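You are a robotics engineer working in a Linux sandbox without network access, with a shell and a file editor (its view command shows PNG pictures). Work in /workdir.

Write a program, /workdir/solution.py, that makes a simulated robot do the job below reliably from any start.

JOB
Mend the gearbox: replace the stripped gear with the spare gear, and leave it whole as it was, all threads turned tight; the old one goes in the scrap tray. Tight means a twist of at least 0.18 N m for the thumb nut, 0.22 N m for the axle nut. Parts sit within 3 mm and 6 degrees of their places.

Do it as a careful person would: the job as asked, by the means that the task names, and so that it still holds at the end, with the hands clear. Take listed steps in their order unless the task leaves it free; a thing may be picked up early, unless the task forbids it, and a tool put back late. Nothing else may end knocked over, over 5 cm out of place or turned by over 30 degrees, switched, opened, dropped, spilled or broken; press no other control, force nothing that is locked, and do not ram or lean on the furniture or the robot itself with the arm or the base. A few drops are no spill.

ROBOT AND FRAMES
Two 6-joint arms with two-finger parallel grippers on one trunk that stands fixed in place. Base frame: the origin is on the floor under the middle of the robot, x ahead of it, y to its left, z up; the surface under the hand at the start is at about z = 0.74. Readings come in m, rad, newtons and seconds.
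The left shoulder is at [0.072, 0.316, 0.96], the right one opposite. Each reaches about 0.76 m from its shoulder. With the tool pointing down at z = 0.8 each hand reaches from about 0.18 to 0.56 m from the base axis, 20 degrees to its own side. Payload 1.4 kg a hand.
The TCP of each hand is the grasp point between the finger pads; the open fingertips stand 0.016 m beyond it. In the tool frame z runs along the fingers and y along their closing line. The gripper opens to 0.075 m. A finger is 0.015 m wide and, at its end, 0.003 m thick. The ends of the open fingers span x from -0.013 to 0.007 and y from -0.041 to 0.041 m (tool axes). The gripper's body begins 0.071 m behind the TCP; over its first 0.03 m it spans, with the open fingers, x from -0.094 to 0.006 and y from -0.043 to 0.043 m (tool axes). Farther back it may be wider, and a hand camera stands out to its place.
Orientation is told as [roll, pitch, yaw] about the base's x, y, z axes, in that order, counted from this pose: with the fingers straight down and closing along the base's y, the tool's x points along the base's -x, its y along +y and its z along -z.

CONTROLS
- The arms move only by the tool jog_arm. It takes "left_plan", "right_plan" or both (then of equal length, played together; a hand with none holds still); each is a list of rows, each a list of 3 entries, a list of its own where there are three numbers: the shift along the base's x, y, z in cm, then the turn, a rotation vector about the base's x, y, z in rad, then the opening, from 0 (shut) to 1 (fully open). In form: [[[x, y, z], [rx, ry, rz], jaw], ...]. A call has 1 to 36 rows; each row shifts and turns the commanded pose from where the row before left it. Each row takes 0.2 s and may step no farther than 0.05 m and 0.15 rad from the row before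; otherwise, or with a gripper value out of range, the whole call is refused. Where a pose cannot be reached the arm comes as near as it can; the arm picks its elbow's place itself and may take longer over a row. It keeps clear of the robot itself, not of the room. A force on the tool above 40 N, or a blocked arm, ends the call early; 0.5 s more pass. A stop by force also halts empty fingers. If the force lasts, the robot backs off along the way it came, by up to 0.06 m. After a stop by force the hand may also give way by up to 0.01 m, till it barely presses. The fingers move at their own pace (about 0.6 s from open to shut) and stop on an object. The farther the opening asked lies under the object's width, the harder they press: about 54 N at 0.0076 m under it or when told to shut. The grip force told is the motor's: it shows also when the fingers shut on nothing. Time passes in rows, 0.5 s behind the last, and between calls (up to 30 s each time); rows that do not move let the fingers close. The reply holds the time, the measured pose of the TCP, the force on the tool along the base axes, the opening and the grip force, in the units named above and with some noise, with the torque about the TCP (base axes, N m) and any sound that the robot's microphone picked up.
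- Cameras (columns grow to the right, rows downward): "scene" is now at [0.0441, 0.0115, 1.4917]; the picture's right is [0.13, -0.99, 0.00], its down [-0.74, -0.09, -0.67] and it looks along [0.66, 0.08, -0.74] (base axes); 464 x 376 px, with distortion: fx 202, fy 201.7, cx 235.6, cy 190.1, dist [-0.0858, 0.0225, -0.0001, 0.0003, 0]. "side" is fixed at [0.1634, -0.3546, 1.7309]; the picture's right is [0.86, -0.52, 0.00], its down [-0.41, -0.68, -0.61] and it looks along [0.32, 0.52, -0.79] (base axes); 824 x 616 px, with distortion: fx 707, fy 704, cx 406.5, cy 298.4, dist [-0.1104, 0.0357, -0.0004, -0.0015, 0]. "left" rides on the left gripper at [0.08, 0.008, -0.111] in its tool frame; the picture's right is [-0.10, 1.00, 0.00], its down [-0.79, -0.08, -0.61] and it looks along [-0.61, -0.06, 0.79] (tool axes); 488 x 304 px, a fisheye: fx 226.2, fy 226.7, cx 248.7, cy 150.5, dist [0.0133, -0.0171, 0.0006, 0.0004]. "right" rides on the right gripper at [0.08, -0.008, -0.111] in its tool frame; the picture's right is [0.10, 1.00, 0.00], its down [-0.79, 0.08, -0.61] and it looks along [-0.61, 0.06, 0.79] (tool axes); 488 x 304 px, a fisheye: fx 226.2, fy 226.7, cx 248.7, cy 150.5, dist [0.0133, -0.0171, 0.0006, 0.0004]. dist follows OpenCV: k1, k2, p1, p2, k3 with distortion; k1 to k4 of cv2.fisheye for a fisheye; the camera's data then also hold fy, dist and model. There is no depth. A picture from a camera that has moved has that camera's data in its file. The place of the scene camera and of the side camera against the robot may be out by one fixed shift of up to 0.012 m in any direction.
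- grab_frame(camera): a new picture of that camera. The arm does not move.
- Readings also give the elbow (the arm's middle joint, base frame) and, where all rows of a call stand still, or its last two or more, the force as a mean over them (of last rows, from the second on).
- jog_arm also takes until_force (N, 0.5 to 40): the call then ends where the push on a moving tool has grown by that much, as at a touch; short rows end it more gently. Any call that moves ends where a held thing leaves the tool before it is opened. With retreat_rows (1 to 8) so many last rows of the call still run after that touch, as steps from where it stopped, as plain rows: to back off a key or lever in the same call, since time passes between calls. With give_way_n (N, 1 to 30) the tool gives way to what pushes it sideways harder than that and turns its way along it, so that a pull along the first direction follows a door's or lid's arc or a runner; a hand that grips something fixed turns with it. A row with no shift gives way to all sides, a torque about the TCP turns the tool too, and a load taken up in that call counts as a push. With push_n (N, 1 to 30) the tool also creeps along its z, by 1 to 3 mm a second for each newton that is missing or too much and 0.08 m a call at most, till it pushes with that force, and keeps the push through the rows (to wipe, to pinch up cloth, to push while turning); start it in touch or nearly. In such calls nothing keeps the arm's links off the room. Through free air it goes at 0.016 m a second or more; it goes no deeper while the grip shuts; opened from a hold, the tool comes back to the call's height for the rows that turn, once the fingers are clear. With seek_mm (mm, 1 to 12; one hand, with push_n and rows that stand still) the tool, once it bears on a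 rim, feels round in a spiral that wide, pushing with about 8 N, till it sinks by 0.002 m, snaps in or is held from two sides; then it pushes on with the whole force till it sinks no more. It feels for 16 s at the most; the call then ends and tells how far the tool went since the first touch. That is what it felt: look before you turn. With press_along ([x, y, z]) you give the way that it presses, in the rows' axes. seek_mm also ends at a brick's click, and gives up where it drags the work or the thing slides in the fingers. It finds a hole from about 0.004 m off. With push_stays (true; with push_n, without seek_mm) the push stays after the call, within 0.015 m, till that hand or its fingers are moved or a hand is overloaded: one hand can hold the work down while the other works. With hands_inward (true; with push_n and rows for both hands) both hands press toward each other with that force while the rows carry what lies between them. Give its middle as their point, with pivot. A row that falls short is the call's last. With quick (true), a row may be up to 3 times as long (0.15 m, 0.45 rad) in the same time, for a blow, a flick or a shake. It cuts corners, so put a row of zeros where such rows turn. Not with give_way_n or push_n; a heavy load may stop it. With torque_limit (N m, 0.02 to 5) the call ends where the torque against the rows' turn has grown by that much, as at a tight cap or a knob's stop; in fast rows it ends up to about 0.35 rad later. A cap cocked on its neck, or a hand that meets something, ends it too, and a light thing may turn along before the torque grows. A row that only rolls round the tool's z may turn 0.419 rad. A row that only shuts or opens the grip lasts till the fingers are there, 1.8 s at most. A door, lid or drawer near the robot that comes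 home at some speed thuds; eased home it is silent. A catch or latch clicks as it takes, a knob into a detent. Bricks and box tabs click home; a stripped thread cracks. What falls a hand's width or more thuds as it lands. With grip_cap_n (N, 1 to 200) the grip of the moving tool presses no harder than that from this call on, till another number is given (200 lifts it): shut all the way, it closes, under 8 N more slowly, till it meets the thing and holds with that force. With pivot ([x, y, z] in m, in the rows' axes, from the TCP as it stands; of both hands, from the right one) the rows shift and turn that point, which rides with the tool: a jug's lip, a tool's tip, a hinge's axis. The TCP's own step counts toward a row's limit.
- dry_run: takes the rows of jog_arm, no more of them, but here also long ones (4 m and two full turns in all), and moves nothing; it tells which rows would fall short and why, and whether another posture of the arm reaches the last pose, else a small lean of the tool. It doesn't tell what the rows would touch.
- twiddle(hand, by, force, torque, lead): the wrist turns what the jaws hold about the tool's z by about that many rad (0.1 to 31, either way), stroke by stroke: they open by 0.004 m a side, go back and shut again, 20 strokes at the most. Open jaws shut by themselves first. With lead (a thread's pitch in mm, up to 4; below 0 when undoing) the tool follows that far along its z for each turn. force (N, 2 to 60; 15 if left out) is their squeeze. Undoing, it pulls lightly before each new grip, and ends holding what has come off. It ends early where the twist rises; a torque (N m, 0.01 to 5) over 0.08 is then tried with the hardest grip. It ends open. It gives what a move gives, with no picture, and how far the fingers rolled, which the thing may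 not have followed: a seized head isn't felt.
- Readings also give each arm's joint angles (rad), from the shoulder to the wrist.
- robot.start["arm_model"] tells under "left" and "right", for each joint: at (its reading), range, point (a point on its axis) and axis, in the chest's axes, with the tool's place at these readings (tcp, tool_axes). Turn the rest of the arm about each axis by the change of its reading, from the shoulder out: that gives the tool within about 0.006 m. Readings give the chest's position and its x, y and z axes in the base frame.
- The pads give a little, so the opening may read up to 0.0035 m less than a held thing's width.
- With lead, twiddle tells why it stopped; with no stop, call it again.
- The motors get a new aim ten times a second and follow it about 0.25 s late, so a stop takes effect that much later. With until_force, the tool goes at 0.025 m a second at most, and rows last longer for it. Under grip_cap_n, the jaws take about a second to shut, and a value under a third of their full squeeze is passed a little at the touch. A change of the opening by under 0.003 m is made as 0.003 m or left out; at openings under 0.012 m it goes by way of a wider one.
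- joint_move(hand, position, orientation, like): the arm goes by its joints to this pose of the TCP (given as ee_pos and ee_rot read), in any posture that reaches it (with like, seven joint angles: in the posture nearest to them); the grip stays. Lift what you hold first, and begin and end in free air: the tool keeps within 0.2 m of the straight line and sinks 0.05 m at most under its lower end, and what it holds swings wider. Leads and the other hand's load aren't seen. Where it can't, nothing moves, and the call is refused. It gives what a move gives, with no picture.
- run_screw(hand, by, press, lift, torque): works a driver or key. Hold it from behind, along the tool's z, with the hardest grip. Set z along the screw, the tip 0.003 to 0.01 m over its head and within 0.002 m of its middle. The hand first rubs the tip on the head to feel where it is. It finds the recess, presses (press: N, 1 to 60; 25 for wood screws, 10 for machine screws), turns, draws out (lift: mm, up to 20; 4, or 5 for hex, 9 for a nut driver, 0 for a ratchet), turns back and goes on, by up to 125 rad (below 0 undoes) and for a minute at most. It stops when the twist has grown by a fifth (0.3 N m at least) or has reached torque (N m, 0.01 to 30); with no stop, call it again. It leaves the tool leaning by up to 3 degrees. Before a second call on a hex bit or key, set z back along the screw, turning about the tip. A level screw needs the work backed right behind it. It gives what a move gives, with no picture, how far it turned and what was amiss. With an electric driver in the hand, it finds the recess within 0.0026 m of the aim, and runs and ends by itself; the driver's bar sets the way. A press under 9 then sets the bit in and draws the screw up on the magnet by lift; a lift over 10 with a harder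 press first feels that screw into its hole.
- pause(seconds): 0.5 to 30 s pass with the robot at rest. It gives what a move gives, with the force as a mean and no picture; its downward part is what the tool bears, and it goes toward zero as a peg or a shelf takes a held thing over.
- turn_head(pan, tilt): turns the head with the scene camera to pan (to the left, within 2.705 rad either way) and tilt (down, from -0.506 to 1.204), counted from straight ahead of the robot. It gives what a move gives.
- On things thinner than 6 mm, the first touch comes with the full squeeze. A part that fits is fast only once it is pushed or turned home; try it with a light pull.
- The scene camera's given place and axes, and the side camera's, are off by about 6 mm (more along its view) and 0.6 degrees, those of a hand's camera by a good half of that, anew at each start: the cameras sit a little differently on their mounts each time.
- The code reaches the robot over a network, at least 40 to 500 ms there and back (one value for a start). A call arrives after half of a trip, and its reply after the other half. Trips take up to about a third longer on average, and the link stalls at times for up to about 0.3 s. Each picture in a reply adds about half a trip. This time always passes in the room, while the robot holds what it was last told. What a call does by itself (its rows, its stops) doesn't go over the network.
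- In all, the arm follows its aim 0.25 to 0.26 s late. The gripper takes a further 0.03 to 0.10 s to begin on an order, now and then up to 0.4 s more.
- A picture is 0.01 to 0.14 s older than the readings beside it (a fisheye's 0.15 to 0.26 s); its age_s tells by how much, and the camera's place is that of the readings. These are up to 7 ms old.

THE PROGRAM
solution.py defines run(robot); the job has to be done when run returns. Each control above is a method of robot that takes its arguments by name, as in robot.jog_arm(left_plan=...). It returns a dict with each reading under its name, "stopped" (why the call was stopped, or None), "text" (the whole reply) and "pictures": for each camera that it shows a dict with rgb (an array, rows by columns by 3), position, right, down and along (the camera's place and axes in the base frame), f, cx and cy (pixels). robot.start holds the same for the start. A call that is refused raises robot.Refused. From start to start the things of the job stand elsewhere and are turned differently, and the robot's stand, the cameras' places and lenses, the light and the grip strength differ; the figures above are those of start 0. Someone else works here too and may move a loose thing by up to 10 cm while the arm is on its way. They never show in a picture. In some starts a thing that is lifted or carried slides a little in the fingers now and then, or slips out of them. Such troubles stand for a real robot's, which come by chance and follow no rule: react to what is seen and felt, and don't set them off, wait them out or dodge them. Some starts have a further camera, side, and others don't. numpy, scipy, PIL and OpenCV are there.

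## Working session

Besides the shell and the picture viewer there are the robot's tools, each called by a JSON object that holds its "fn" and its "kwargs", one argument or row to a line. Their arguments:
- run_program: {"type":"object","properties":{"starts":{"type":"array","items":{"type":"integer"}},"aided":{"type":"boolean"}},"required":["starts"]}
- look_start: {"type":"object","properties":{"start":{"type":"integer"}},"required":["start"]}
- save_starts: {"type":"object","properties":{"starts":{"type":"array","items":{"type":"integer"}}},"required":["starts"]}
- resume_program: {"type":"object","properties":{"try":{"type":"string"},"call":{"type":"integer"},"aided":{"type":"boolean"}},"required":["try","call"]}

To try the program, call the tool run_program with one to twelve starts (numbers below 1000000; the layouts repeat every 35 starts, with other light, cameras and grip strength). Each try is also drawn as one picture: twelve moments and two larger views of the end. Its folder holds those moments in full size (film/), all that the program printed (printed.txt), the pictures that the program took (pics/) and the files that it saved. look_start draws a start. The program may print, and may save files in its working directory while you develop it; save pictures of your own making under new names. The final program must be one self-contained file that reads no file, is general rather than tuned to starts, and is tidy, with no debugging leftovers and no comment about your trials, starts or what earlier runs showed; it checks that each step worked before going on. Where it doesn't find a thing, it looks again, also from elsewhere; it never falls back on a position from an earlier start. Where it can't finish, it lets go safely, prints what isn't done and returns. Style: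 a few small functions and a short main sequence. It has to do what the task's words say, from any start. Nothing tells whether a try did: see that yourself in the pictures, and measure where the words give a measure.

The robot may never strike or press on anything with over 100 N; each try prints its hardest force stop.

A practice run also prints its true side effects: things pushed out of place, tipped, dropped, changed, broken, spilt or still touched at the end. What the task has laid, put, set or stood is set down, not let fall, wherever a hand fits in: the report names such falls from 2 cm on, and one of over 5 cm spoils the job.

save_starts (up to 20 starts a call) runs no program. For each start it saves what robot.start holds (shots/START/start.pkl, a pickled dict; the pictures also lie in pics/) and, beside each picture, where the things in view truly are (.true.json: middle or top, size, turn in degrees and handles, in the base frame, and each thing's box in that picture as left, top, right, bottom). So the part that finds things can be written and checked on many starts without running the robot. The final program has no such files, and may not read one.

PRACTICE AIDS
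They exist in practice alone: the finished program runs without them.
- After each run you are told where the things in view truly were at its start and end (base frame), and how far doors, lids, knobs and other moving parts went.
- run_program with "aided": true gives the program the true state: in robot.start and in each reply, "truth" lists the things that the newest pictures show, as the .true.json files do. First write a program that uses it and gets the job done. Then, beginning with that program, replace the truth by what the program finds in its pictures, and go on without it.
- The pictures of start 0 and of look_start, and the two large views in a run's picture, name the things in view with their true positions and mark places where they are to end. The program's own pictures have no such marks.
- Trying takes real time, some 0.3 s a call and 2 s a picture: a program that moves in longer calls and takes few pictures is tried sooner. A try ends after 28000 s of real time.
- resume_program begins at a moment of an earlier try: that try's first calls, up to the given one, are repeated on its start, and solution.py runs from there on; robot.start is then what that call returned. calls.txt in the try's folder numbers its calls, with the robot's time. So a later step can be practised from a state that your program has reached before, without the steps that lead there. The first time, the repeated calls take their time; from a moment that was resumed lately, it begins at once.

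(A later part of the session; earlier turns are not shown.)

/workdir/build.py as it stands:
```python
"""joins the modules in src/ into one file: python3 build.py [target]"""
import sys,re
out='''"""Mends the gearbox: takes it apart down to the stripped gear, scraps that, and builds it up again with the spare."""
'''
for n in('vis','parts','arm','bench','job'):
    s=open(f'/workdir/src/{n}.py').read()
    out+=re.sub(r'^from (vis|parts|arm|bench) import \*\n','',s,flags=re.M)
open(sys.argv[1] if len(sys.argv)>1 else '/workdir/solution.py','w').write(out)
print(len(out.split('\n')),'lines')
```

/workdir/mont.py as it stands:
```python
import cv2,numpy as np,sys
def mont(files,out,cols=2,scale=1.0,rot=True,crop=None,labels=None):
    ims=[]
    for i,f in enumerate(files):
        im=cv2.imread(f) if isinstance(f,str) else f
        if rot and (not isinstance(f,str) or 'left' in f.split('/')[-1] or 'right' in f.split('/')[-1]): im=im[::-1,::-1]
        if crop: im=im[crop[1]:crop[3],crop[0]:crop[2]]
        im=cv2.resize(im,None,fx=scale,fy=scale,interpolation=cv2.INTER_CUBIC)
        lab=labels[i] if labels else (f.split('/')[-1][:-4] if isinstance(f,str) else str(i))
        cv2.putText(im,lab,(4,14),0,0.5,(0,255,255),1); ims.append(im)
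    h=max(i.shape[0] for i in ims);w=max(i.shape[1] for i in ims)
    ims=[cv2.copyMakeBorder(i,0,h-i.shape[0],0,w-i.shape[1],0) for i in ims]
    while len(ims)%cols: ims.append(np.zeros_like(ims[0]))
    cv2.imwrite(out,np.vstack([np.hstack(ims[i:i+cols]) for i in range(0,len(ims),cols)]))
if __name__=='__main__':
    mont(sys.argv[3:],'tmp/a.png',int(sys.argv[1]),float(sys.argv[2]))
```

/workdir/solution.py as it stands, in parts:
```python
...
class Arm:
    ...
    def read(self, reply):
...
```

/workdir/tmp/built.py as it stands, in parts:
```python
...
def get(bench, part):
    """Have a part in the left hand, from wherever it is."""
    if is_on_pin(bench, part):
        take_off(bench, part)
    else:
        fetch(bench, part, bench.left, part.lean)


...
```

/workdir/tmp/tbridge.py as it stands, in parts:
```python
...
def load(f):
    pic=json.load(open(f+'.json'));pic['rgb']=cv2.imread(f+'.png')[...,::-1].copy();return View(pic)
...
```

```bash
cd /workdir; cat ov.py | head -40; sed -n '335,350p;364,400p' runs/068_start270/trace.txt | cut -c1-200
```

```text
"""python3 ov.py run scale cols tags|numbers [crop] -> tmp/a.png pictures with the model's edges"""
import sys,pickle;sys.path.insert(0,'/workdir/src')
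from bench import *
import glob,importlib.util
spec=importlib.util.spec_from_file_location('mont','/workdir/mont.py');M=importlib.util.module_from_spec(spec);spec.loader.exec_module(M)
class Fake:
    def __init__(s,pic): s.pic=dict(pic,rgb=cv2.imdecode(pic['rgb'],1)[...,::-1]) if pic['rgb'].ndim<3 else pic
    def grab_frame(s,camera): return {'pictures':{camera:s.pic}}
def view_of(r):
    a=Arm.__new__(Arm);a.robot=Fake(r['pic']);a.side=r['side'];a.mount=r['mount'];a.width=r['width']
    a.__class__=type('A',(Arm,),{'tool':r['tool']});return a.view()
def parts_of(r):
    P=make_parts()
    for k,T in r['poses'].items(): P[k].T=T
    return P
def overlay(view,parts,scale=2,crop=None,dots=True):
    im=(255*np.clip(view.rgb[...,::-1]/235,0,1)**.7).astype(np.uint8);im=cv2.resize(im,None,fx=scale,fy=scale,interpolation=cv2.INTER_CUBIC)
    if dots:
        fr=cv2.resize(view.free,None,fx=scale,fy=scale,interpolation=cv2.INTER_NEAREST);im[cv2.morphologyEx(fr,cv2.MORPH_GRADIENT,np.ones((2,2)))>0]=(255,0,255)
        X,n,sides,weight,_=visible_edges(view,parts,[])
        if len(X):
            w,t=match(*find_edges(view,X,n,sides,2),np.zeros(len(X)),.6)
            for p,ww in zip(view.project(X),w): cv2.circle(im,tuple(np.round(((p+.5)*scale-.5)*16).astype(int)),12,(0,255,0) if ww>.5 else (0,0,255) if ww<.2 else (0,160,255),-1,cv2.LINE_AA,4)
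    if crop: im=im[int(crop[1]*scale):int(crop[3]*scale),int(crop[0]*scale):int(crop[2]*scale)]
    return im
if __name__=='__main__':
    log,views=pickle.load(open(glob.glob(f'runs/{sys.argv[1]}*/log.pkl')[0],'rb'))
    sel=sys.argv[4].split(',');views=[r for r in views if r['tag'] in sel or str(r['n']) in sel or sel==['all'] or any('-' in s and s[0].isdigit() and int(s.split('-')[0])<=r['n']<=int(s.split('-')[1]) for s in sel)]
    crop=(134,30,364,240) if 'crop' in sys.argv else None
    M.mont([overlay(view_of(r),[p for p in parts_of(r).values() if p.T is not None],float(sys.argv[2]),crop,'plain' not in sys.argv) for r in views],'tmp/a.png',int(sys.argv[3]),1,labels=[f"{r['n']} {r['tag']}" for r in views])
>> upright_poses tray
>> park
<< free_spot [299.9 160.2 740.2] up [  0.   0. 100.] yaw -67 
402 t1007  move l  off [ -1.3   0.8 139.4   9.6  16.   -1.3] miss [-0.   0.4 -0.8] F [ 0.3  0.2 -2.6] w 27.3 
403 t1011  move l  at [301.7 159.  786.3] miss [ 1.6 -1.1  1.1] F [ 3.5 -0.5 -0.8] w 27.3 
404 t1012  move l  at [299.2 159.9 778.2] miss [-0.5 -0.3 -2. ] F [ 0.6 -0.4  1.1] w 27.3 
406 t1013  fit l err [  8.1  11.4  -1.5 -11.6  47.4  63.6] box 0.77 stripped gear 99/0.62 hand [ 0.2 -0.5 31.9] [-14.8   5.5] at [300.8 166.  780.2]  [(array([299., 169., 793.]), -67.0, 1)]
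   hold stripped gear 99/0.61 [ 0.3 -0.7 31.9] [-18.4  13.9] at [300.6 165.9 780.2] -67 [(array([299., 169., 793.]), -67.0, 1)]
<< is_bare True 
407 t1018  move l  at [298.9 161.5 741.2] miss [-0.7  1.2  5.1] F [ 0.7  0.6 10.4] w 27.3 
409 t1020  grip 45 w 45.3  at [299.3 162.2 742.1] 
410 t1022  move l  tcp [-157.3 -185.6   62.5] yaw -30 miss [0.1 0.2 0.5] F [-0.3  0.8 -1.5] w 45.3 
<< set_down True 
>> fetch stripped gear
>> upright_poses stripped gear
412 t1024  move l  tcp [-156.1 -184.6  103.9] yaw -30 miss [1.2 1.  1.8] F [-1.   0.4 -0.9] w 48.3 
>> free_hands
>> scrap stripped gear
>> withdraw
>> free_hands
425 t1046  move l  tcp [-145.4 -189.1  105.2] yaw -66 miss [ 1.2 -0.6  2.9] F [ 0.6 -0.5 -2.4] w 48.3 
426 t1051  move l  tcp [-158.6  -32.4  207.5] yaw 0 miss [-1.7 -0.  -2.5] F [-2.8 -0.8 -2.4] w 48.3 
<< is_in_tray False  [301.3 161.5 740. ] up [  0.  -0. 100.] yaw -65 [(array([321., 160., 754.]), -64.0, 0)]
>> upright_poses tray
>> fetch stripped gear
>> stray_poses stripped gear
>> inspect stripped gear
430 t1057  move l  tcp [-165.4 -187.6  100. ] yaw 10 miss [-1.2  1.1 -2. ] F [-1.1  2.2  0.4] w 75.0 
431 t1058  move l  tcp [-164.6 -188.3   79.8] yaw 10 miss [-0.3  0.4 -1.1] F [-0.5 -0.1  1.4] w 75.0 
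433 t1059  fit l err [  8.6  10.8  -1.5 -16.8  44.4  61.1] box None   
434 t1061  move l  tcp [-156.  -185.5  103.2] yaw 12 miss [1.1 0.9 1.1] F [ 0.4  1.1 -2. ] w 75.0 
435 t1066  move l  tcp [-156.1 -179.9  105. ] yaw -70 miss [ 2.4 -1.1  3. ] F [ 2.  -0.5  0. ] w 75.0 
436 t1068  move l  tcp [-160.  -178.4   77.6] yaw -70 miss [-1.4  0.4 -3.2] F [-0.8  0.4  2.2] w 75.0 
438 t1069  fit l err [  8.5  12.6  -1.  -19.7  57.3  58.7] box 0.77   
<< inspect True cpu 8.0 [323.  156.6 740. ] up [  0.   0. 100.] yaw 8 [(array([321., 160., 754.]), -64.0, 0)]
<< makeshift left [322.8 156.8 771.7] yaw -30 lean 2 w 27 False 
441 t1079  move l  tcp [-159.5 -175.6  103.6] yaw -70 miss [ 1.4 -0.3  1.7] F [-0.3  1.7 -0.7] w 45.0 
442 t1082  move l  tcp [-134.9 -191.7   99.5] yaw -30 miss [-0.8 -0.  -1.9] F [-2.2  2.   0.5] w 45.0 
443 t1084  move l  tcp [-134.6 -192.2   65.5] yaw -30 miss [-0.4 -0.5 -1.2] F [-0.7  0.2  2.4] w 45.0 
445 t1085  fit l err [  8.6  11.2  -1.4 -13.3  51.2  57.6] box 0.77   
445 t1085  fit l err [  8.1  11.1  -1.4 -13.1  49.7  56.8] box 0.77 stripped gear 126/0.57  (array([323.7, 157. ]), 9) [(array([321., 160., 754.]), -64.0, 0)]
445 t1085  fit l err [  8.1  11.1  -1.5 -12.9  49.5  56.7] box 0.77 stripped gear 126/0.57  (array([323.6, 157. ]), 9) [(array([321., 160., 754.]), -64.0, 0)]
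<< sight True 
<< hover_over left [323.4 157.1 771.7] yaw -30 lean 2 w 27 False cpu 1.1
446 t1089  move l  tcp [-133.8 -191.4   30.9] yaw -30 miss [-0.3 -0.1 -0.8] F [-0.8  0.7  2.7] w 45.0 
447 t1090  grip 0 w 27.3  tcp [-133.9 -191.3   30.5] yaw -30 
448 t1092  move l  at [326.2 156.7 767.4] miss [ 2.5 -0.1  2.4] F [ 0.9  0.1 -2.8] w 27.3 
449 t1092  fit l err [  8.7  10.9  -3.1 -14.8  51.2  57. ] box 0.75 stripped gear 126/0.57 hand [ 0.4  0.  30.5] [-30.3  -0.5] at [326.1 156.  765.9]  [(array([323., 158., 780.]), -64.0, 0)]
   hold stripped gear 96/0.61 [ 0.8 -0.6 30.5] [-41.7  13.4] at [325.4 155.7 765.9] 8 [(array([323., 158., 780.]), -64.0, 0)]
>> park
<< free_spot [320.  159.6 740.4] up [ -1.   1. 100.] yaw 67 
456 t1095  move l  at [325.9 155.5 786.3] miss [ 0.4 -0.2  0.9] F [-0.3 -1.2 -2.2] w 27.3 
457 t1099  move l  at [322.2 159.5 786.8] miss [ 1.9 -0.1  1.5] F [ 2.8 -2.  -0.5] w 27.3 
```

```bash
cd /workdir; cmp solution.py attic/solution_065.py && echo same; python3 tmp/lint.py; wc solution.py; python3 -c "import ast;ast.parse(open('solution.py').read());print('parses')"; grep -n "open(\|truth\|pickle\|imwrite\|\.save(\|np\.load\|import " solution.py
```

```text
same
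1952 lines
 1951 11937 93421 solution.py
parses
2:from collections import namedtuple
3:from copy import copy
4:from functools import lru_cache
5:from itertools import cycle, islice, product
7:import cv2
8:import numpy as np
9:from scipy import ndimage
10:from scipy.spatial.transform import Rotation as Rot
```

```bash
cd /workdir; grep -n "#" solution.py | head -120; echo; tail -70 solution.py
```

```text
13:# ---------------------------------------------------------------- poses
80:# ---------------------------------------------------------------- pictures
160:# ---------------------------------------------------------------- shapes
256:# ---------------------------------------------------------------- laying shapes on a picture's edges
258:SEEN = 0.4  # the share of its edges from which on a thing counts as seen
401:# ---------------------------------------------------------------- finding things
515:# ---------------------------------------------------------------- the things of the job (sizes in mm)
612:# ---------------------------------------------------------------- the arms
616:LAG = np.array([[8, 26, 13, 19, 16, 15], [8, 33, 19, 20, 16.5, 15]]) / 1e3  # by friction, going up and down
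617:STIFFNESS = np.array([80, 80, 80, 10, 10, 10])  # N m for each rad
620:FINGER = np.array([[7.5, 2.26, 13.3], [7.5, 6.93, -13.2], [7.5, 23.1, -52.2],  # the front face's outer edge
622:WRIST = pose([-0.044, 0, -0.185])  # in the tool's frame
623:MOTOR = np.array([[x, y, 36] for x in range(30, 101, 10) for y in range(-30, 31, 10)]) / 1e3  # from the wrist
626:# what a pose has to leave: to each joint's limit and to a straight elbow (rad), and to other things (m)
705:        low[2] = margins.elbow  # a straight elbow spoils the aim and the force readings
894:# ---------------------------------------------------------------- the bench: what stands where, and getting about
896:# how far a pose may be out, in shift and turn
1112:# ---------------------------------------------------------------- finding the things
1276:# ---------------------------------------------------------------- taking from the table
1279:LEANS = np.radians([-34, 47])  # as far as the hand can lean near the table
1397:# ---------------------------------------------------------------- setting down
1487:# ---------------------------------------------------------------- off and on the gearbox
1489:# where to aim, try after try: in steps along and across the hand, and in shares of a part's span of turns
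1614:# ---------------------------------------------------------------- nuts
1616:TIGHT = 0.44  # N m as read, with the wrist's friction
1739:# ---------------------------------------------------------------- the steps of the job
1901:# ---------------------------------------------------------------- the job

    """Take both hands away from the work, empty."""
    free_hands(bench)
    for arm in sorted(bench.arms, key=lambda arm: -arm.tool[2, 3]):
        bench.rest(arm)


def insist(bench, step, *parts):
    """Do a step, beginning it anew a few times if something goes wrong; whether it got done."""
    for attempt in range(6):
        try:
            if attempt:
                free_hands(bench)
            step(bench, *parts)
            return True
        except (Failed, bench.robot.Refused) as trouble:
            print(f'Trouble: {trouble}.')
    return False


# ---------------------------------------------------------------- the job

def take_apart(bench, parts):
    """Take these parts off, the last first, and gather any that got away; whether they are all off."""
    for part in reversed(parts):
        if part not in bench.parked and not insist(bench, put_aside, part):
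            return False
        for stray in (bench.parts[name] for name in ORDER[1:]):
            if stray not in bench.mounted + bench.parked + [part]:
                insist(bench, put_aside, stray)
    return True


def build_up(bench, parts):
    return all(part in bench.mounted or insist(bench, put_on, part) for part in parts)


def clamp_bridge(bench):
    """Go over the thumb nuts again in turn, so that both end tight."""
    far, near = bench.parts['far thumb nut'], bench.parts['near thumb nut']
    if not all([insist(bench, retighten, nut) for nut in (far, near, far)]):
        print('Not done: the thumb nuts may not be tight.')


def mend(bench):
    """Replace the gear; whether the old one is in the tray."""
    parts, old = [bench.parts[name] for name in ORDER], bench.parts['stripped gear']
    if not (insist(bench, survey) and take_apart(bench, parts[1:])):
        return False
    scrapped = insist(bench, scrap, old)
    if old not in bench.mounted and insist(bench, note_turn, bench.parts['pinion']) and build_up(bench, parts[:-3]):
        clamp_bridge(bench)
        if not build_up(bench, parts) and bench.parts['wheel'] in bench.mounted and take_apart(bench, parts[-3:]):
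            build_up(bench, parts)
    return scrapped or insist(bench, scrap, old)


def finish(bench, scrapped):
    """Leave the hands empty and clear, and tell what is not done."""
    if not insist(bench, withdraw) and bench.held and insist(bench, give_up_hold):
        insist(bench, withdraw)
    for name in ORDER:
        if bench.parts[name] not in bench.mounted:
            print(f'Not done: the {name} is not in its place.')
    if not scrapped:
        print('Not done: the stripped gear is not in the scrap tray.')


def run(robot):
    bench = Bench(robot)
    finish(bench, mend(bench))
```

```bash
cd /workdir; ls; d=$(ls -d */068_start266 2>/dev/null | head -1); echo $d; wc -l $d/printed.txt $d/calls.txt; head -c 6000 $d/printed.txt; cat ov.py | head -60
```

```text
__pycache__
attic
build.py
dev.py
list.txt
mont.py
mounts.pkl
old
old2
ov.py
pics
rows.py
runs
seg.sh
shots
solution.py
src
start0
summ.py
tmp
tools_list.py
tools_list2.py
runs/068_start266
   14 runs/068_start266/printed.txt
 2932 runs/068_start266/calls.txt
 2946 total
Trouble: the spacer left the fingers.
Trouble: something is in the way of the fingers.
For now, the spacer is nowhere to be had.
For now, the spacer is nowhere to be had.
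For now, the spacer is nowhere to be had.
For now, the spacer is nowhere to be had.
For now, the spacer is nowhere to be had.
Trouble: something is in the way of the fingers.
Trouble: the fingers missed the spacer.
For now, the spacer is nowhere to be had.
Trouble: the spacer is nowhere to be had.
Trouble: the fingers missed the spacer.
Trouble: the fingers missed the spacer.
TWISTS: near peak 0.47 floor 0.07 past seat 26 slope 0.014 twist 0.37 | axle peak 0.46 floor 0.08 past seat 14 slope 0.033 twist 0.45 | far peak 0.50 floor 0.09 past seat 22 slope 0.017 twist 0.39
"""python3 ov.py run scale cols tags|numbers [crop] -> tmp/a.png pictures with the model's edges"""
import sys,pickle;sys.path.insert(0,'/workdir/src')
from bench import *
import glob,importlib.util
spec=importlib.util.spec_from_file_location('mont','/workdir/mont.py');M=importlib.util.module_from_spec(spec);spec.loader.exec_module(M)
class Fake:
    def __init__(s,pic): s.pic=dict(pic,rgb=cv2.imdecode(pic['rgb'],1)[...,::-1]) if pic['rgb'].ndim<3 else pic
    def grab_frame(s,camera): return {'pictures':{camera:s.pic}}
def view_of(r):
    a=Arm.__new__(Arm);a.robot=Fake(r['pic']);a.side=r['side'];a.mount=r['mount'];a.width=r['width']
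    a.__class__=type('A',(Arm,),{'tool':r['tool']});return a.view()
def parts_of(r):
    P=make_parts()
    for k,T in r['poses'].items(): P[k].T=T
    return P
def overlay(view,parts,scale=2,crop=None,dots=True):
    im=(255*np.clip(view.rgb[...,::-1]/235,0,1)**.7).astype(np.uint8);im=cv2.resize(im,None,fx=scale,fy=scale,interpolation=cv2.INTER_CUBIC)
    if dots:
        fr=cv2.resize(view.free,None,fx=scale,fy=scale,interpolation=cv2.INTER_NEAREST);im[cv2.morphologyEx(fr,cv2.MORPH_GRADIENT,np.ones((2,2)))>0]=(255,0,255)
        X,n,sides,weight,_=visible_edges(view,parts,[])
        if len(X):
            w,t=match(*find_edges(view,X,n,sides,2),np.zeros(len(X)),.6)
            for p,ww in zip(view.project(X),w): cv2.circle(im,tuple(np.round(((p+.5)*scale-.5)*16).astype(int)),12,(0,255,0) if ww>.5 else (0,0,255) if ww<.2 else (0,160,255),-1,cv2.LINE_AA,4)
    if crop: im=im[int(crop[1]*scale):int(crop[3]*scale),int(crop[0]*scale):int(crop[2]*scale)]
    return im
if __name__=='__main__':
    log,views=pickle.load(open(glob.glob(f'runs/{sys.argv[1]}*/log.pkl')[0],'rb'))
    sel=sys.argv[4].split(',');views=[r for r in views if r['tag'] in sel or str(r['n']) in sel or sel==['all'] or any('-' in s and s[0].isdigit() and int(s.split('-')[0])<=r['n']<=int(s.split('-')[1]) for s in sel)]
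    crop=(134,30,364,240) if 'crop' in sys.argv else None
    M.mont([overlay(view_of(r),[p for p in parts_of(r).values() if p.T is not None],float(sys.argv[2]),crop,'plain' not in sys.argv) for r in views],'tmp/a.png',int(sys.argv[3]),1,labels=[f"{r['n']} {r['tag']}" for r in views])
```

```bash
cd /workdir; sed -n 1112,1400p solution.py
```

```text
# ---------------------------------------------------------------- finding the things

class Lost(Failed):
    """A loose part is not to be found, or can't be gripped where it lies."""


def on_table(T):
    return upright([*T[:2, 3], TABLE_Z], yaw_of(T))


def wake(bench, arm):
    """Raise the open hand and learn how its camera sits."""
    arm.resync()
    bench.move(arm, raised(arm.tool, 0.97 - arm.tool[2, 3]))
    for y, yaw in ((0.2, -0.9), (0.12, -1.4), (0.3, -0.3)):
        bench.move(arm, hand_pose([0.28, y * arm.sign, 0.97], yaw * arm.sign))
        if arm.calibrate() > SEEN:
            return
    raise Failed(f'the {arm.side} camera does not show the fingers')


def gearbox_poses(bench, view):
    """Where the gearbox may stand: under something like its axle nut, turned so that its bridge lies on red."""
    nut, bridge = bench.parts['axle nut'], bench.parts['bridge']
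    level = np.array([0, 0, nut.seat[2, 3]])
    end = apply(bridge.seat, np.array([[x, y, 0.01] for x in (-0.015, 0.015) for y in np.linspace(-0.09, -0.03, 7)]))
    for _, T in likely_poses(view, nut, np.array([0.5, view.T[1, 3], TABLE_Z]) + level, 0.25, [], ANY):
        poses = [upright(T[:3, 3] - level, yaw) for yaw in np.radians(np.arange(0, 360, 3))]
        red = [view.likeness[view.pixels(view.project(apply(G, end)))][:, RED].mean() for G in poses]
        yield poses[np.argmax(ndimage.gaussian_filter1d(red, 2, mode='wrap'))]


def find_gearbox(bench):
    arm, whole = bench.left, [part for part in bench.parts.values() if part.name not in ('spare gear', 'tray')]
    for y in (0.26, 0.1, 0.34):
        bench.travel(arm, hand_pose([0.41, y, 0.99], 0, 0.35))
        view = arm.view()
        for T in list(gearbox_poses(bench, view)):
            bench.mounted, arm.error = whole, np.zeros(6)
            for part in whole:
                part.T = T @ part.seat
            bench.fit(view, arm, None, ADRIFT, WIDE)
            if (bench.gearbox_found() or 0) > SEEN:
                return
        bench.mounted, arm.error = [], np.zeros(6)
        for part in whole:
            part.T = None
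    raise Failed('the gearbox was not found')


def square_up(bench):
    """Look at the gearbox from several places, and set its pose so that the hand's way between them agrees."""
    arm, seen, read = bench.left, [], []
    for offset in ([-0.04, -0.05, 0.2], [-0.04, 0.05, 0.2], [-0.04, -0.05, 0.2], [-0.04, -0.16, 0.2]):
        bench.travel(arm, hand_pose(bench.frame.T[:3, 3] + offset, 0, 0.15))
        view = arm.view()
        bench.fit(view, arm, None, ADRIFT, WIDE)
        for part in (bench.parts['wheel'], bench.parts['axle nut']):
            examine(view, part, [part.T], bench.standing(part), ON_SEAT)
        bench.fit(view, arm)
        if (bench.gearbox_found() or 0) > SEEN:
            seen.append(apply(inv(bench.frame.T), arm.tool[:3, 3])[:2] @ [1, 1j])
            read.append(arm.reading[:2, 3] @ [1, 1j])
        if len(seen) > 1:
            yaw = np.angle(np.vdot(np.array(seen) - np.mean(seen), np.array(read) - np.mean(read)))
            origin = np.mean(read) - np.mean(seen) * np.exp(1j * yaw)
            change = upright([origin.real, origin.imag, TABLE_Z], yaw) @ inv(bench.frame.T)
            arm.correct(change @ arm.tool)
            for part in bench.mounted:
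                part.T = change @ part.T
    if len(seen) < 3:
        raise Failed('the gearbox could not be measured')


def views_of_table(bench):
    """Pictures of the table from the head and, from more and more places, from the left hand."""
    yield bench.overview()
    if not bench.held:
        bench.left.opening = OPEN
        for x, y, yaw in ((-0.02, 0, 0), (0.03, -0.08, 1.5), (-0.12, -0.15, -0.5), (-0.18, -0.1, 0), (-0.15, 0.05, 0.8),
                          (0.03, 0.08, -1.5), (-0.17, 0.08, -1.6)):
            bench.travel(bench.left, hand_pose(bench.frame.T[:3, 3] + [x, y, 0.22], yaw, 0.15))
            yield bench.look(bench.left)
            yield bench.overview()
    for pan in (0.4, -0.4, 0.0):
        bench.robot.turn_head(pan=pan, tilt=1.0)
        yield bench.overview()


def upright_poses(bench, part):
    """Poses in which a loose thing may stand on the table: the last one known, then what ever more pictures suggest."""
    if part.T is not None and not part.upset:
        yield part.T
    part.T = None
    for view in views_of_table(bench):
        for score, T in likely_poses(view, part, np.array([0.5, 0.18, TABLE_Z]), 0.52, bench.standing()):
            if score > 0.35:
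                part.upset = False
                yield T
                part.T = None


def vantages(bench, part, p):
    """Arms and poses from which a part at p can be seen closely."""
    heights = height_map(bench.standing(), 0.012)
    for arm, lean, off in product(bench.arms, (0.15, -0.3, 0.6, 0.85), (0.7, -0.7, 1.5, -1.5, 0)):
        tool = hand_pose(p, arm.chain.bearing(p) + off, lean) @ pose([0, 0, -0.045 - part.height / 2])
        tool = raised(tool, lift_needed(heights, tool, OPEN) + 0.012)
        if bench.has_room(arm, tool, OPEN, heights, BARELY):
            yield arm, tool


def inspect(bench, part, p):
    """Look closely at a place from two sides; whether the part lies there, and if so note how."""
    part.T, views = None, []
    for arm, tool in list(islice(vantages(bench, part, p), 2)):
        arm.opening = OPEN
        bench.travel(arm, tool)
        views.append(bench.look(arm))
    T = find_lie(views, part, p, bench.standing())
    if T is not None and part.reversible and T[2, 2] < 0:
        T = T @ pose([0, 0, part.height], rotation([0, np.pi, 0]))
    part.upset = T is None or T[2, 2] < 0.97 or T[2, 3] > TABLE_Z + 0.006
    part.T = T if part.upset else on_table(T)
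    return T is not None


def stray_poses(bench, part):
    """Poses of a part that may lie in any way: where it was last known, then where most pictures have its colour."""
    if part.T is not None and inspect(bench, part, apply(part.T, part.middle)):
        yield part.T
    part.T = None
    lookalikes = [p.T[:2, 3] for p in bench.standing(*bench.mounted) if p.name == 'stripped gear']
    votes = [(p, 1 if view.fisheye else 0.2) for view in views_of_table(bench)
             for p in stray_places(view, part, bench.standing())
             if 0.17 < p[0] < 0.72 and all(norm(p[:2] - q) > 0.04 for q in lookalikes)]
    for _ in range(8):
        if votes:
            best = max(votes, key=lambda vote: sum(weight for p, weight in votes if norm(p - vote[0]) < 0.03))[0]
            votes = [vote for vote in votes if norm(vote[0] - best) > 0.04]
            if inspect(bench, part, best):
                yield part.T


def sight(bench, arm, part, reach=NEAR):
    """Whether a picture from where the hand is shows the loose thing, where it was thought to be or near there.

    If its edges show well nowhere, faint ones will do where its colour bears them out."""
    view, guess, others = bench.look(arm), part.T, bench.standing(part)
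    error, slack = arm.error, TRACKED if arm is bench.left else ADRIFT
    near_by = [] if part.upset else likely_poses(view, part, guess[:3, 3], 0.12, others)
    guesses = [guess] + [T if part.is_long else upright(T[:3, 3], yaw_of(guess)) for _, T in near_by]
    for allowance, part.T in product((0, 0.14), guesses):
        arm.error = error
        bench.fit(view, arm, part, slack, reach)
        find_turn(view, part, others)
        arm.error = error
        bench.fit(view, arm, part, slack, reach)
        if part.shown > 15 and part.found > SEEN - allowance * (part.upset or colour_gain(view, part, others) > 0.75):
            return True
    arm.error, part.T = error, guess
    return False


# ---------------------------------------------------------------- taking from the table

Grasp = namedtuple('Grasp', 'arm tool width opening as_wished')
LEANS = np.radians([-34, 47])  # as far as the hand can lean near the table


def grasp_yaw(bench, arm, lean, part, T, heights, margins):
    """The handiest yaw, if any, for gripping a part that stands at T in the way it has to be held on its seat."""
    bearing, period = arm.chain.bearing(T[:3, 3]), part.period or 0.25
    first = wrapped(yaw_of(T) + bench.hand_yaw(part) - yaw_of(bench.seat(part)) - bearing, period)
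    for off in sorted(first + period * np.arange(-8, 9), key=abs):
        tool = grasp_pose(part, T[:3, 3], bearing + off, lean)
        if abs(off) < 2 and bench.has_room(arm, tool, part.opening, heights, margins):
            return bearing + off


def ways_round(bench, part):
    """Cost, arm, tool pose and width of the grips on a part that lies in any way; the cheap ones can set it upright."""
    axis = part.T[:3, 1 if part.is_long else 2]
    yaws, leans = np.arctan2(axis[1], axis[0]) + np.arange(24) * np.pi / 12, np.r_[np.linspace(*LEANS, 10), 0.9]
    waists, stations = enumerate(part.waists), (0, -0.025, 0.025, -0.055, 0.055) if part.is_long else (0,)
    for (rank, (z, width, angle)), y, arm, yaw, lean in product(waists, stations, bench.arms, yaws, leans):
        tool = hand_pose(apply(part.T, np.array([0, y, z])), yaw, lean) @ pose(-PAD)
        off = abs(wrapped(yaw - arm.chain.bearing(tool[:3, 3])))
        askew = np.arcsin(min(1, abs(tool[:3, 1] @ axis)))
        if off < 2 and abs(askew - angle) < 0.55:
            upright_at = lean_of(inv(part.T) @ tool)
            tilt_left = abs(upright_at - np.clip(upright_at, *LEANS)) + 2 * askew
            awkward = 0.2 * abs(lean) + 0.1 * abs(upright_at) + 0.05 * off + 0.2 * rank + 0.3 * (arm is bench.right)
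            for x in (0, -0.004, 0.004):
                unsure = 6 * abs(y) + 1000 * abs(x) + 40 * max(0, abs(askew - angle) - 0.3)
                yield tilt_left + awkward + unsure, arm, tool @ pose([x, 0, 0]), width


def makeshift(bench, part):
    """The best grasp that a part allows as it lies, or None."""
    costs = {ROOMY: 0, EASY: 0.3, BARELY: 0.5, CRAMPED: 3}
    heights = {margins: np.maximum(height_map(bench.standing(part), margins.gap),
                                   height_map([part], min(margins.gap, 0.004))) for margins in costs}
    choices = sorted(product(ways_round(bench, part), costs), key=lambda choice: choice[0][0] + costs[choice[1]])
    for (_, arm, tool, width), margins in choices:
        opening, waist = min(width + (0.01 if margins is CRAMPED else 0.018), OPEN), apply(tool, PAD)
        tool = raised(tool, lift_needed(heights[margins], tool, opening))
        if (apply(tool, hand_points(opening))[:, 2].min() < waist[2] - 0.002
                and bench.has_room(arm, tool, opening, heights[margins], margins)):
            return Grasp(arm, tool, width, opening, False)


def choose_grasp(bench, part, arm, lean):
    """The grasp with this arm and lean if the part can be had so, else a makeshift."""
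    heights = height_map(bench.standing(part), EASY.gap)
    yaw = None if part.upset else grasp_yaw(bench, arm, lean, part, part.T, heights, EASY)
    if yaw is None:
        return makeshift(bench, part)
    return Grasp(arm, grasp_pose(part, part.T[:3, 3], yaw, lean), part.width, part.opening, True)


def hover_over(bench, part, arm, lean):
    """Stand a hand over a loose part and see it there; the grasp for it, or None."""
    for _ in range(3):
        grasp, guess = choose_grasp(bench, part, arm, lean), part.T
        if grasp is None:
            return None
        grasp.arm.opening, top = grasp.opening, apply(guess, part.hull)[:, 2].max()
        bench.travel(grasp.arm, raised(grasp.tool, max(0.035, top + 0.028 - grasp.tool[2, 3])))
        if not sight(bench, grasp.arm, part):
            return None
        shift, turn = np.split(difference(part.T, guess), 2)
        if norm(shift) < 0.006 and (part.upset or norm(turn) < 0.15):
            follow = pose(shift) if part.upset else part.T @ inv(guess)
            return grasp._replace(tool=follow @ grasp.tool)


def locate(bench, part, arm, lean):
    """Find a loose part and stand a hand over it; return how that hand is to take it."""
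    bench.loosen(part)
    seen = None
    for search in (stray_poses, upright_poses) if part.upset else (upright_poses, stray_poses):
        for part.T in search(bench, part) if seen is None else ():
            grasp = hover_over(bench, part, arm, lean)
            if grasp:
                return grasp
            seen = part.T if search is stray_poses and seen is None else seen
    part.T, part.upset = seen, True
    raise Lost(f'the {part.name} is nowhere to be had')


def come_to(bench, arm, goal):
    bench.move(arm, goal, speed=0.006)
    bench.trim(arm, goal, 0.0015)
    if arm.tool[2, 3] > goal[2, 3] + 0.006:
        bench.barred.append(goal)
        bench.move(arm, raised(arm.tool, 0.02), speed=0.01)
        raise Failed('something is in the way of the fingers')


def take(bench, arm, part, width):
    opening = arm.opening
    arm.grip(0, grip_cap_n=200)
    if abs(arm.width - width) > 0.006:
        bench.barred.append(arm.tool)
        arm.grip(opening)
        raise Failed(f'the fingers missed the {part.name}')
    bench.hold(arm, part)


def fetch(bench, part, arm, lean):
    """Take a loose part with this arm and lean, first setting it upright or elsewhere if it can't be had so."""
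    for _ in range(6):
        grasp = locate(bench, part, arm, lean)
        part.upset = True
        come_to(bench, grasp.arm, grasp.tool)
        take(bench, grasp.arm, part, grasp.width)
        bench.move(grasp.arm, raised(grasp.arm.tool, 0.025), speed=0.01)
        if grasp.as_wished:
            return
        bench.check_hold(grasp.arm)
        park(bench, arm, lean)
    raise Failed(f'the {part.name} could not be gripped as needed')


# ---------------------------------------------------------------- setting down

def stance(part, in_hand):
    """The pose in which a hand at yaw 0 leaves its part at the table's origin, as upright as the hand can lean."""
```

```bash
cd /workdir; python3 - <<'E'
import pickle,glob
log,views=pickle.load(open(glob.glob('runs/068_start266*/log.pkl')[0],'rb'))
print(type(log),len(log),len(views))
idx=[i for i,l in enumerate(log) if 'spacer' in str(l)]
print(idx[:5],idx[-5:])
k=[i for i,l in enumerate(log) if 'left the fingers' in str(l)]
print(k)
s=k[0] if k else idx[0]
for l in log[s-3:s+110]: print(str(l)[:210])
E
python3 ov.py 068_start266 1.5 3 263
```

```text
<class 'list'> 2932 662
[0, 1, 2, 3, 4] [2927, 2928, 2929, 2930, 2931]
[]
```

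View /workdir/tmp/a.png

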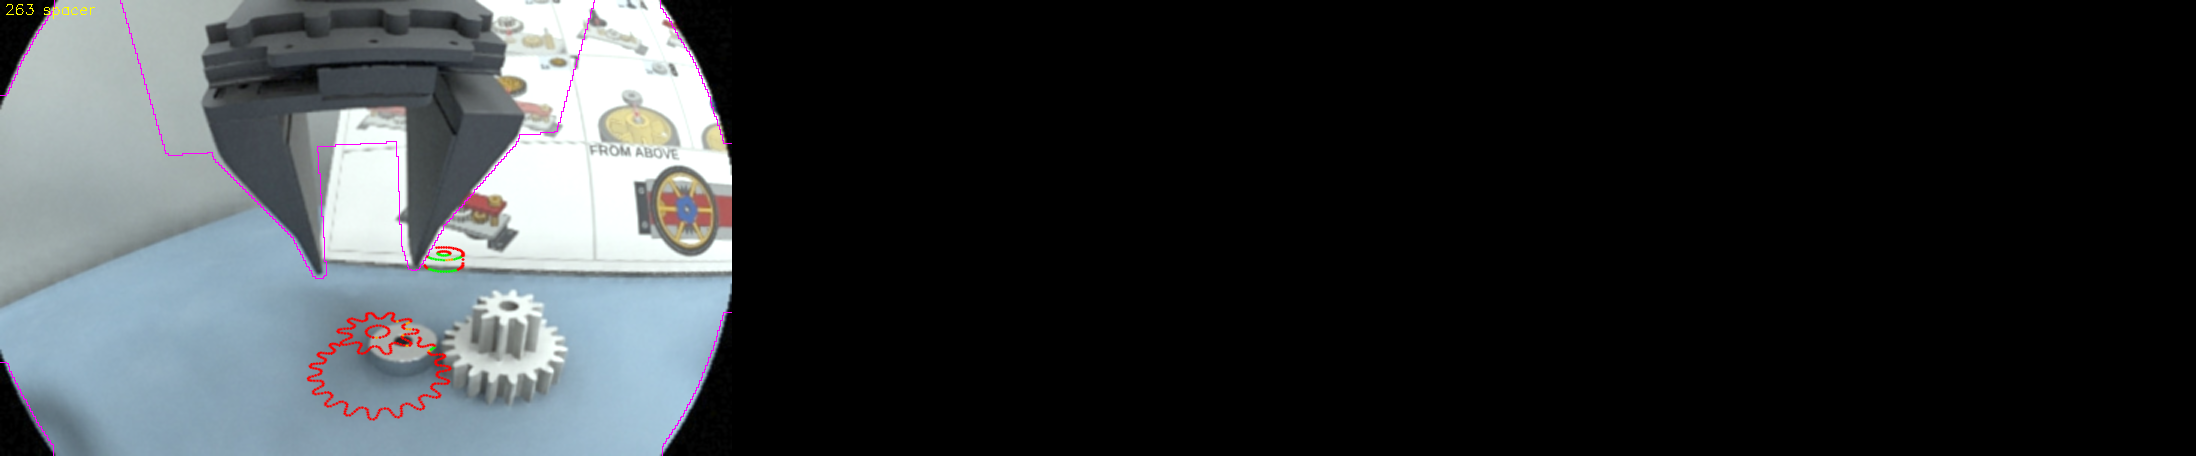

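```bash
cd /workdir; python3 - <<'E'
import pickle,glob,numpy as np
np.set_printoptions(precision=3,suppress=True,linewidth=200)
log,views=pickle.load(open(glob.glob('runs/068_start266*/log.pkl')[0],'rb'))
print(log[100].keys() if isinstance(log[100],dict) else type(log[100]))
print(views[0].keys())
for k in (100,):
    l=log[k]
    if isinstance(l,dict):
        for a,b in l.items(): print(a,str(b)[:300])
    else:
        for b in l: print(str(b)[:300])
last=None
for r in views:
    T=r['poses'].get('spare gear')
    p=None if T is None else tuple(np.round(T[:3,3],3))
    if p!=last and r['n']<700: print(r['n'],r['tag'],r['side'],p)
    last=p
E
```

```text
<class 'bytes'>
dict_keys(['n', 'tag', 'pic', 'T', 'tool', 'side', 'mount', 'width', 'poses', 'mounted', 'held', 'found', 'truth'])
128
4
149
180
5
0
0
0
0
0
0
40
75
101
140
10
103
114
97
98
95
102
114
97
109
101
148
125
148
140
6
99
97
109
101
114
97
148
140
4
108
101
102
116
148
115
125
148
40
140
7
115
116
111
112
112
101
100
148
78
140
4
116
101
120
116
148
140
5
116
97
107
101
110
148
140
5
116
97
107
101
110
148
140
0
148
140
5
116
114
117
116
104
148
93
148
40
125
148
40
140
4
110
97
109
101
148
140
10
115
112
97
114
101
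32
103
101
97
114
148
140
6
99
101
110
116
114
101
148
93
148
40
71
63
228
49
38
233
120
212
254
71
63
205
178
45
14
86
4
25
71
63
232
32
196
155
165
227
84
101
140
4
115
105
122
101
148
93
148
40
71
63
171
165
227
83
247
206
217
71
63
171
165
227
83
247
206
217
71
63
157
178
45
14
86
4
25
101
140
3
121
97
119
148
71
64
94
128
0
0
0
0
0
140
4
116
105
108
116
148
75
0
140
10
102
111
111
116
95
116
111
112
95
122
148
93
148
40
71
63
231
174
20
122
225
71
174
71
63
232
155
165
227
83
247
207
101
117
125
148
40
104
13
140
11
111
117
116
112
117
116
32
103
101
97
114
148
104
15
93
148
40
71
63
221
63
124
237
145
104
115
71
63
214
102
102
102
102
102
102
71
63
234
118
200
180
57
88
16
101
104
17
93
148
40
71
63
176
98
77
210
241
169
252
71
63
176
98
77
210
241
169
252
71
63
179
247
206
217
22
135
43
101
104
19
71
192
86
128
0
0
0
0
0
104
20
75
0
104
21
93
148
40
71
63
233
55
75
198
167
239
158
71
63
235
182
69
161
202
192
131
101
117
125
148
40
104
13
140
11
100
114
105
118
101
32
119
104
101
101
108
148
104
15
93
148
40
71
63
221
63
124
237
145
104
115
71
63
214
102
102
102
102
102
102
71
63
235
83
247
206
217
22
135
101
104
17
93
148
40
71
63
190
53
63
124
237
145
104
71
63
190
184
81
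235
133
30
184
71
63
162
110
151
141
79
223
59
101
104
19
71
192
86
128
0
0
0
0
0
104
20
75
0
104
21
93
148
40
71
63
234
192
131
18
110
151
141
71
63
235
231
108
139
67
149
129
101
117
125
148
40
104
13
140
14
98
101
97
114
105
110
103
32
98
114
105
100
103
101
148
104
15
93
148
40
71
63
221
63
124
237
145
104
115
71
63
212
73
186
94
53
63
125
71
63
233
227
83
247
206
217
23
101
104
17
93
148
40
71
63
200
49
38
233
120
212
254
71
63
165
129
6
36
221
47
27
71
63
132
122
225
71
174
20
123
101
104
19
71
192
86
128
0
0
0
0
0
104
20
75
0
104
21
93
148
40
71
63
233
186
94
53
63
124
238
71
63
234
12
73
186
94
53
63
101
117
125
148
40
104
13
140
6
115
112
97
99
101
114
148
104
15
93
148
40
71
63
221
63
124
237
145
104
115
71
63
214
102
102
102
102
102
102
71
63
236
16
98
77
210
241
170
101
104
17
93
148
40
71
63
157
178
45
14
86
4
25
71
63
157
178
45
14
86
4
25
71
63
130
110
151
141
79
223
59
101
104
19
71
192
86
128
0
0
0
0
0
104
20
75
0
104
21
93
148
40
71
63
235
239
157
178
45
14
86
71
63
236
57
88
16
98
77
211
101
117
125
148
40
104
13
140
9
116
104
117
109
98
32
110
117
116
148
104
15
93
148
40
71
63
221
63
124
237
145
104
115
71
63
217
120
212
253
243
182
70
71
63
234
69
161
202
192
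131
18
101
104
17
93
148
40
71
63
154
159
190
118
200
180
57
71
63
154
159
190
118
200
180
57
71
63
142
184
81
235
133
30
184
101
104
19
71
192
86
128
0
0
0
0
0
104
20
75
0
104
21
93
148
40
71
63
234
12
73
186
94
53
63
71
63
234
135
43
2
12
73
186
101
117
125
148
40
104
13
140
9
116
104
117
109
98
32
110
117
116
148
104
15
93
148
40
71
63
221
63
124
237
145
104
115
71
63
206
86
4
24
147
116
188
71
63
234
69
161
202
192
131
18
101
104
17
93
148
40
71
63
154
159
190
118
200
180
57
71
63
154
159
190
118
200
180
57
71
63
142
184
81
235
133
30
184
101
104
19
71
192
86
128
0
0
0
0
0
104
20
75
0
104
21
93
148
40
71
63
234
12
73
186
94
53
63
71
63
234
135
43
2
12
73
186
101
117
125
148
40
104
13
140
8
97
120
108
101
32
110
117
116
148
104
15
93
148
40
71
63
214
36
221
47
26
159
190
71
63
205
112
163
215
10
61
113
71
63
233
38
233
120
212
253
244
101
104
17
93
148
40
71
63
162
241
169
251
231
108
139
71
63
163
247
206
217
22
135
43
71
63
147
116
188
106
126
249
219
101
104
19
71
192
90
0
0
0
0
0
0
104
20
75
2
104
21
93
148
40
71
63
232
212
253
243
182
69
162
71
63
233
120
212
253
243
182
70
101
117
125
148
40
104
13
140
13
115
116
114
105
112
112
101
100
32
103
101
97
114
148
104
15
93
148
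40
71
63
221
63
124
237
145
104
115
71
63
211
165
227
83
247
206
217
71
63
233
38
233
120
212
253
244
101
104
17
93
148
40
71
63
171
165
227
83
247
206
217
71
63
171
165
227
83
247
206
217
71
63
157
178
45
14
86
4
25
101
104
19
71
192
86
128
0
0
0
0
0
104
20
75
0
104
21
93
148
40
71
63
232
180
57
88
16
98
78
71
63
233
161
202
192
131
18
111
101
117
125
148
40
104
13
140
10
115
99
114
97
112
32
116
114
97
121
148
140
3
116
111
112
148
93
148
40
71
63
227
108
139
67
149
129
6
71
63
147
116
188
106
126
249
219
71
63
231
206
217
22
135
43
2
101
104
17
93
148
40
71
63
189
178
45
14
86
4
25
71
63
184
147
116
188
106
126
250
101
104
19
71
192
99
64
0
0
0
0
0
117
125
148
40
104
13
140
10
115
99
114
97
112
32
116
114
97
121
148
104
15
93
148
40
71
63
227
108
139
67
149
129
6
71
63
147
116
188
106
126
249
219
71
63
232
32
196
155
165
227
84
101
104
17
93
148
40
71
63
192
163
215
10
61
112
164
71
63
188
40
245
194
143
92
41
71
63
156
172
8
49
38
233
121
101
104
19
71
192
99
64
0
0
0
0
0
104
20
75
0
104
21
93
148
40
71
63
231
174
20
122
225
71
174
71
63
232
147
116
188
106
126
250
101
117
101
117
116
148
46
33  left (np.float64(0.62), np.float64(0.24), np.float64(0.74))
```

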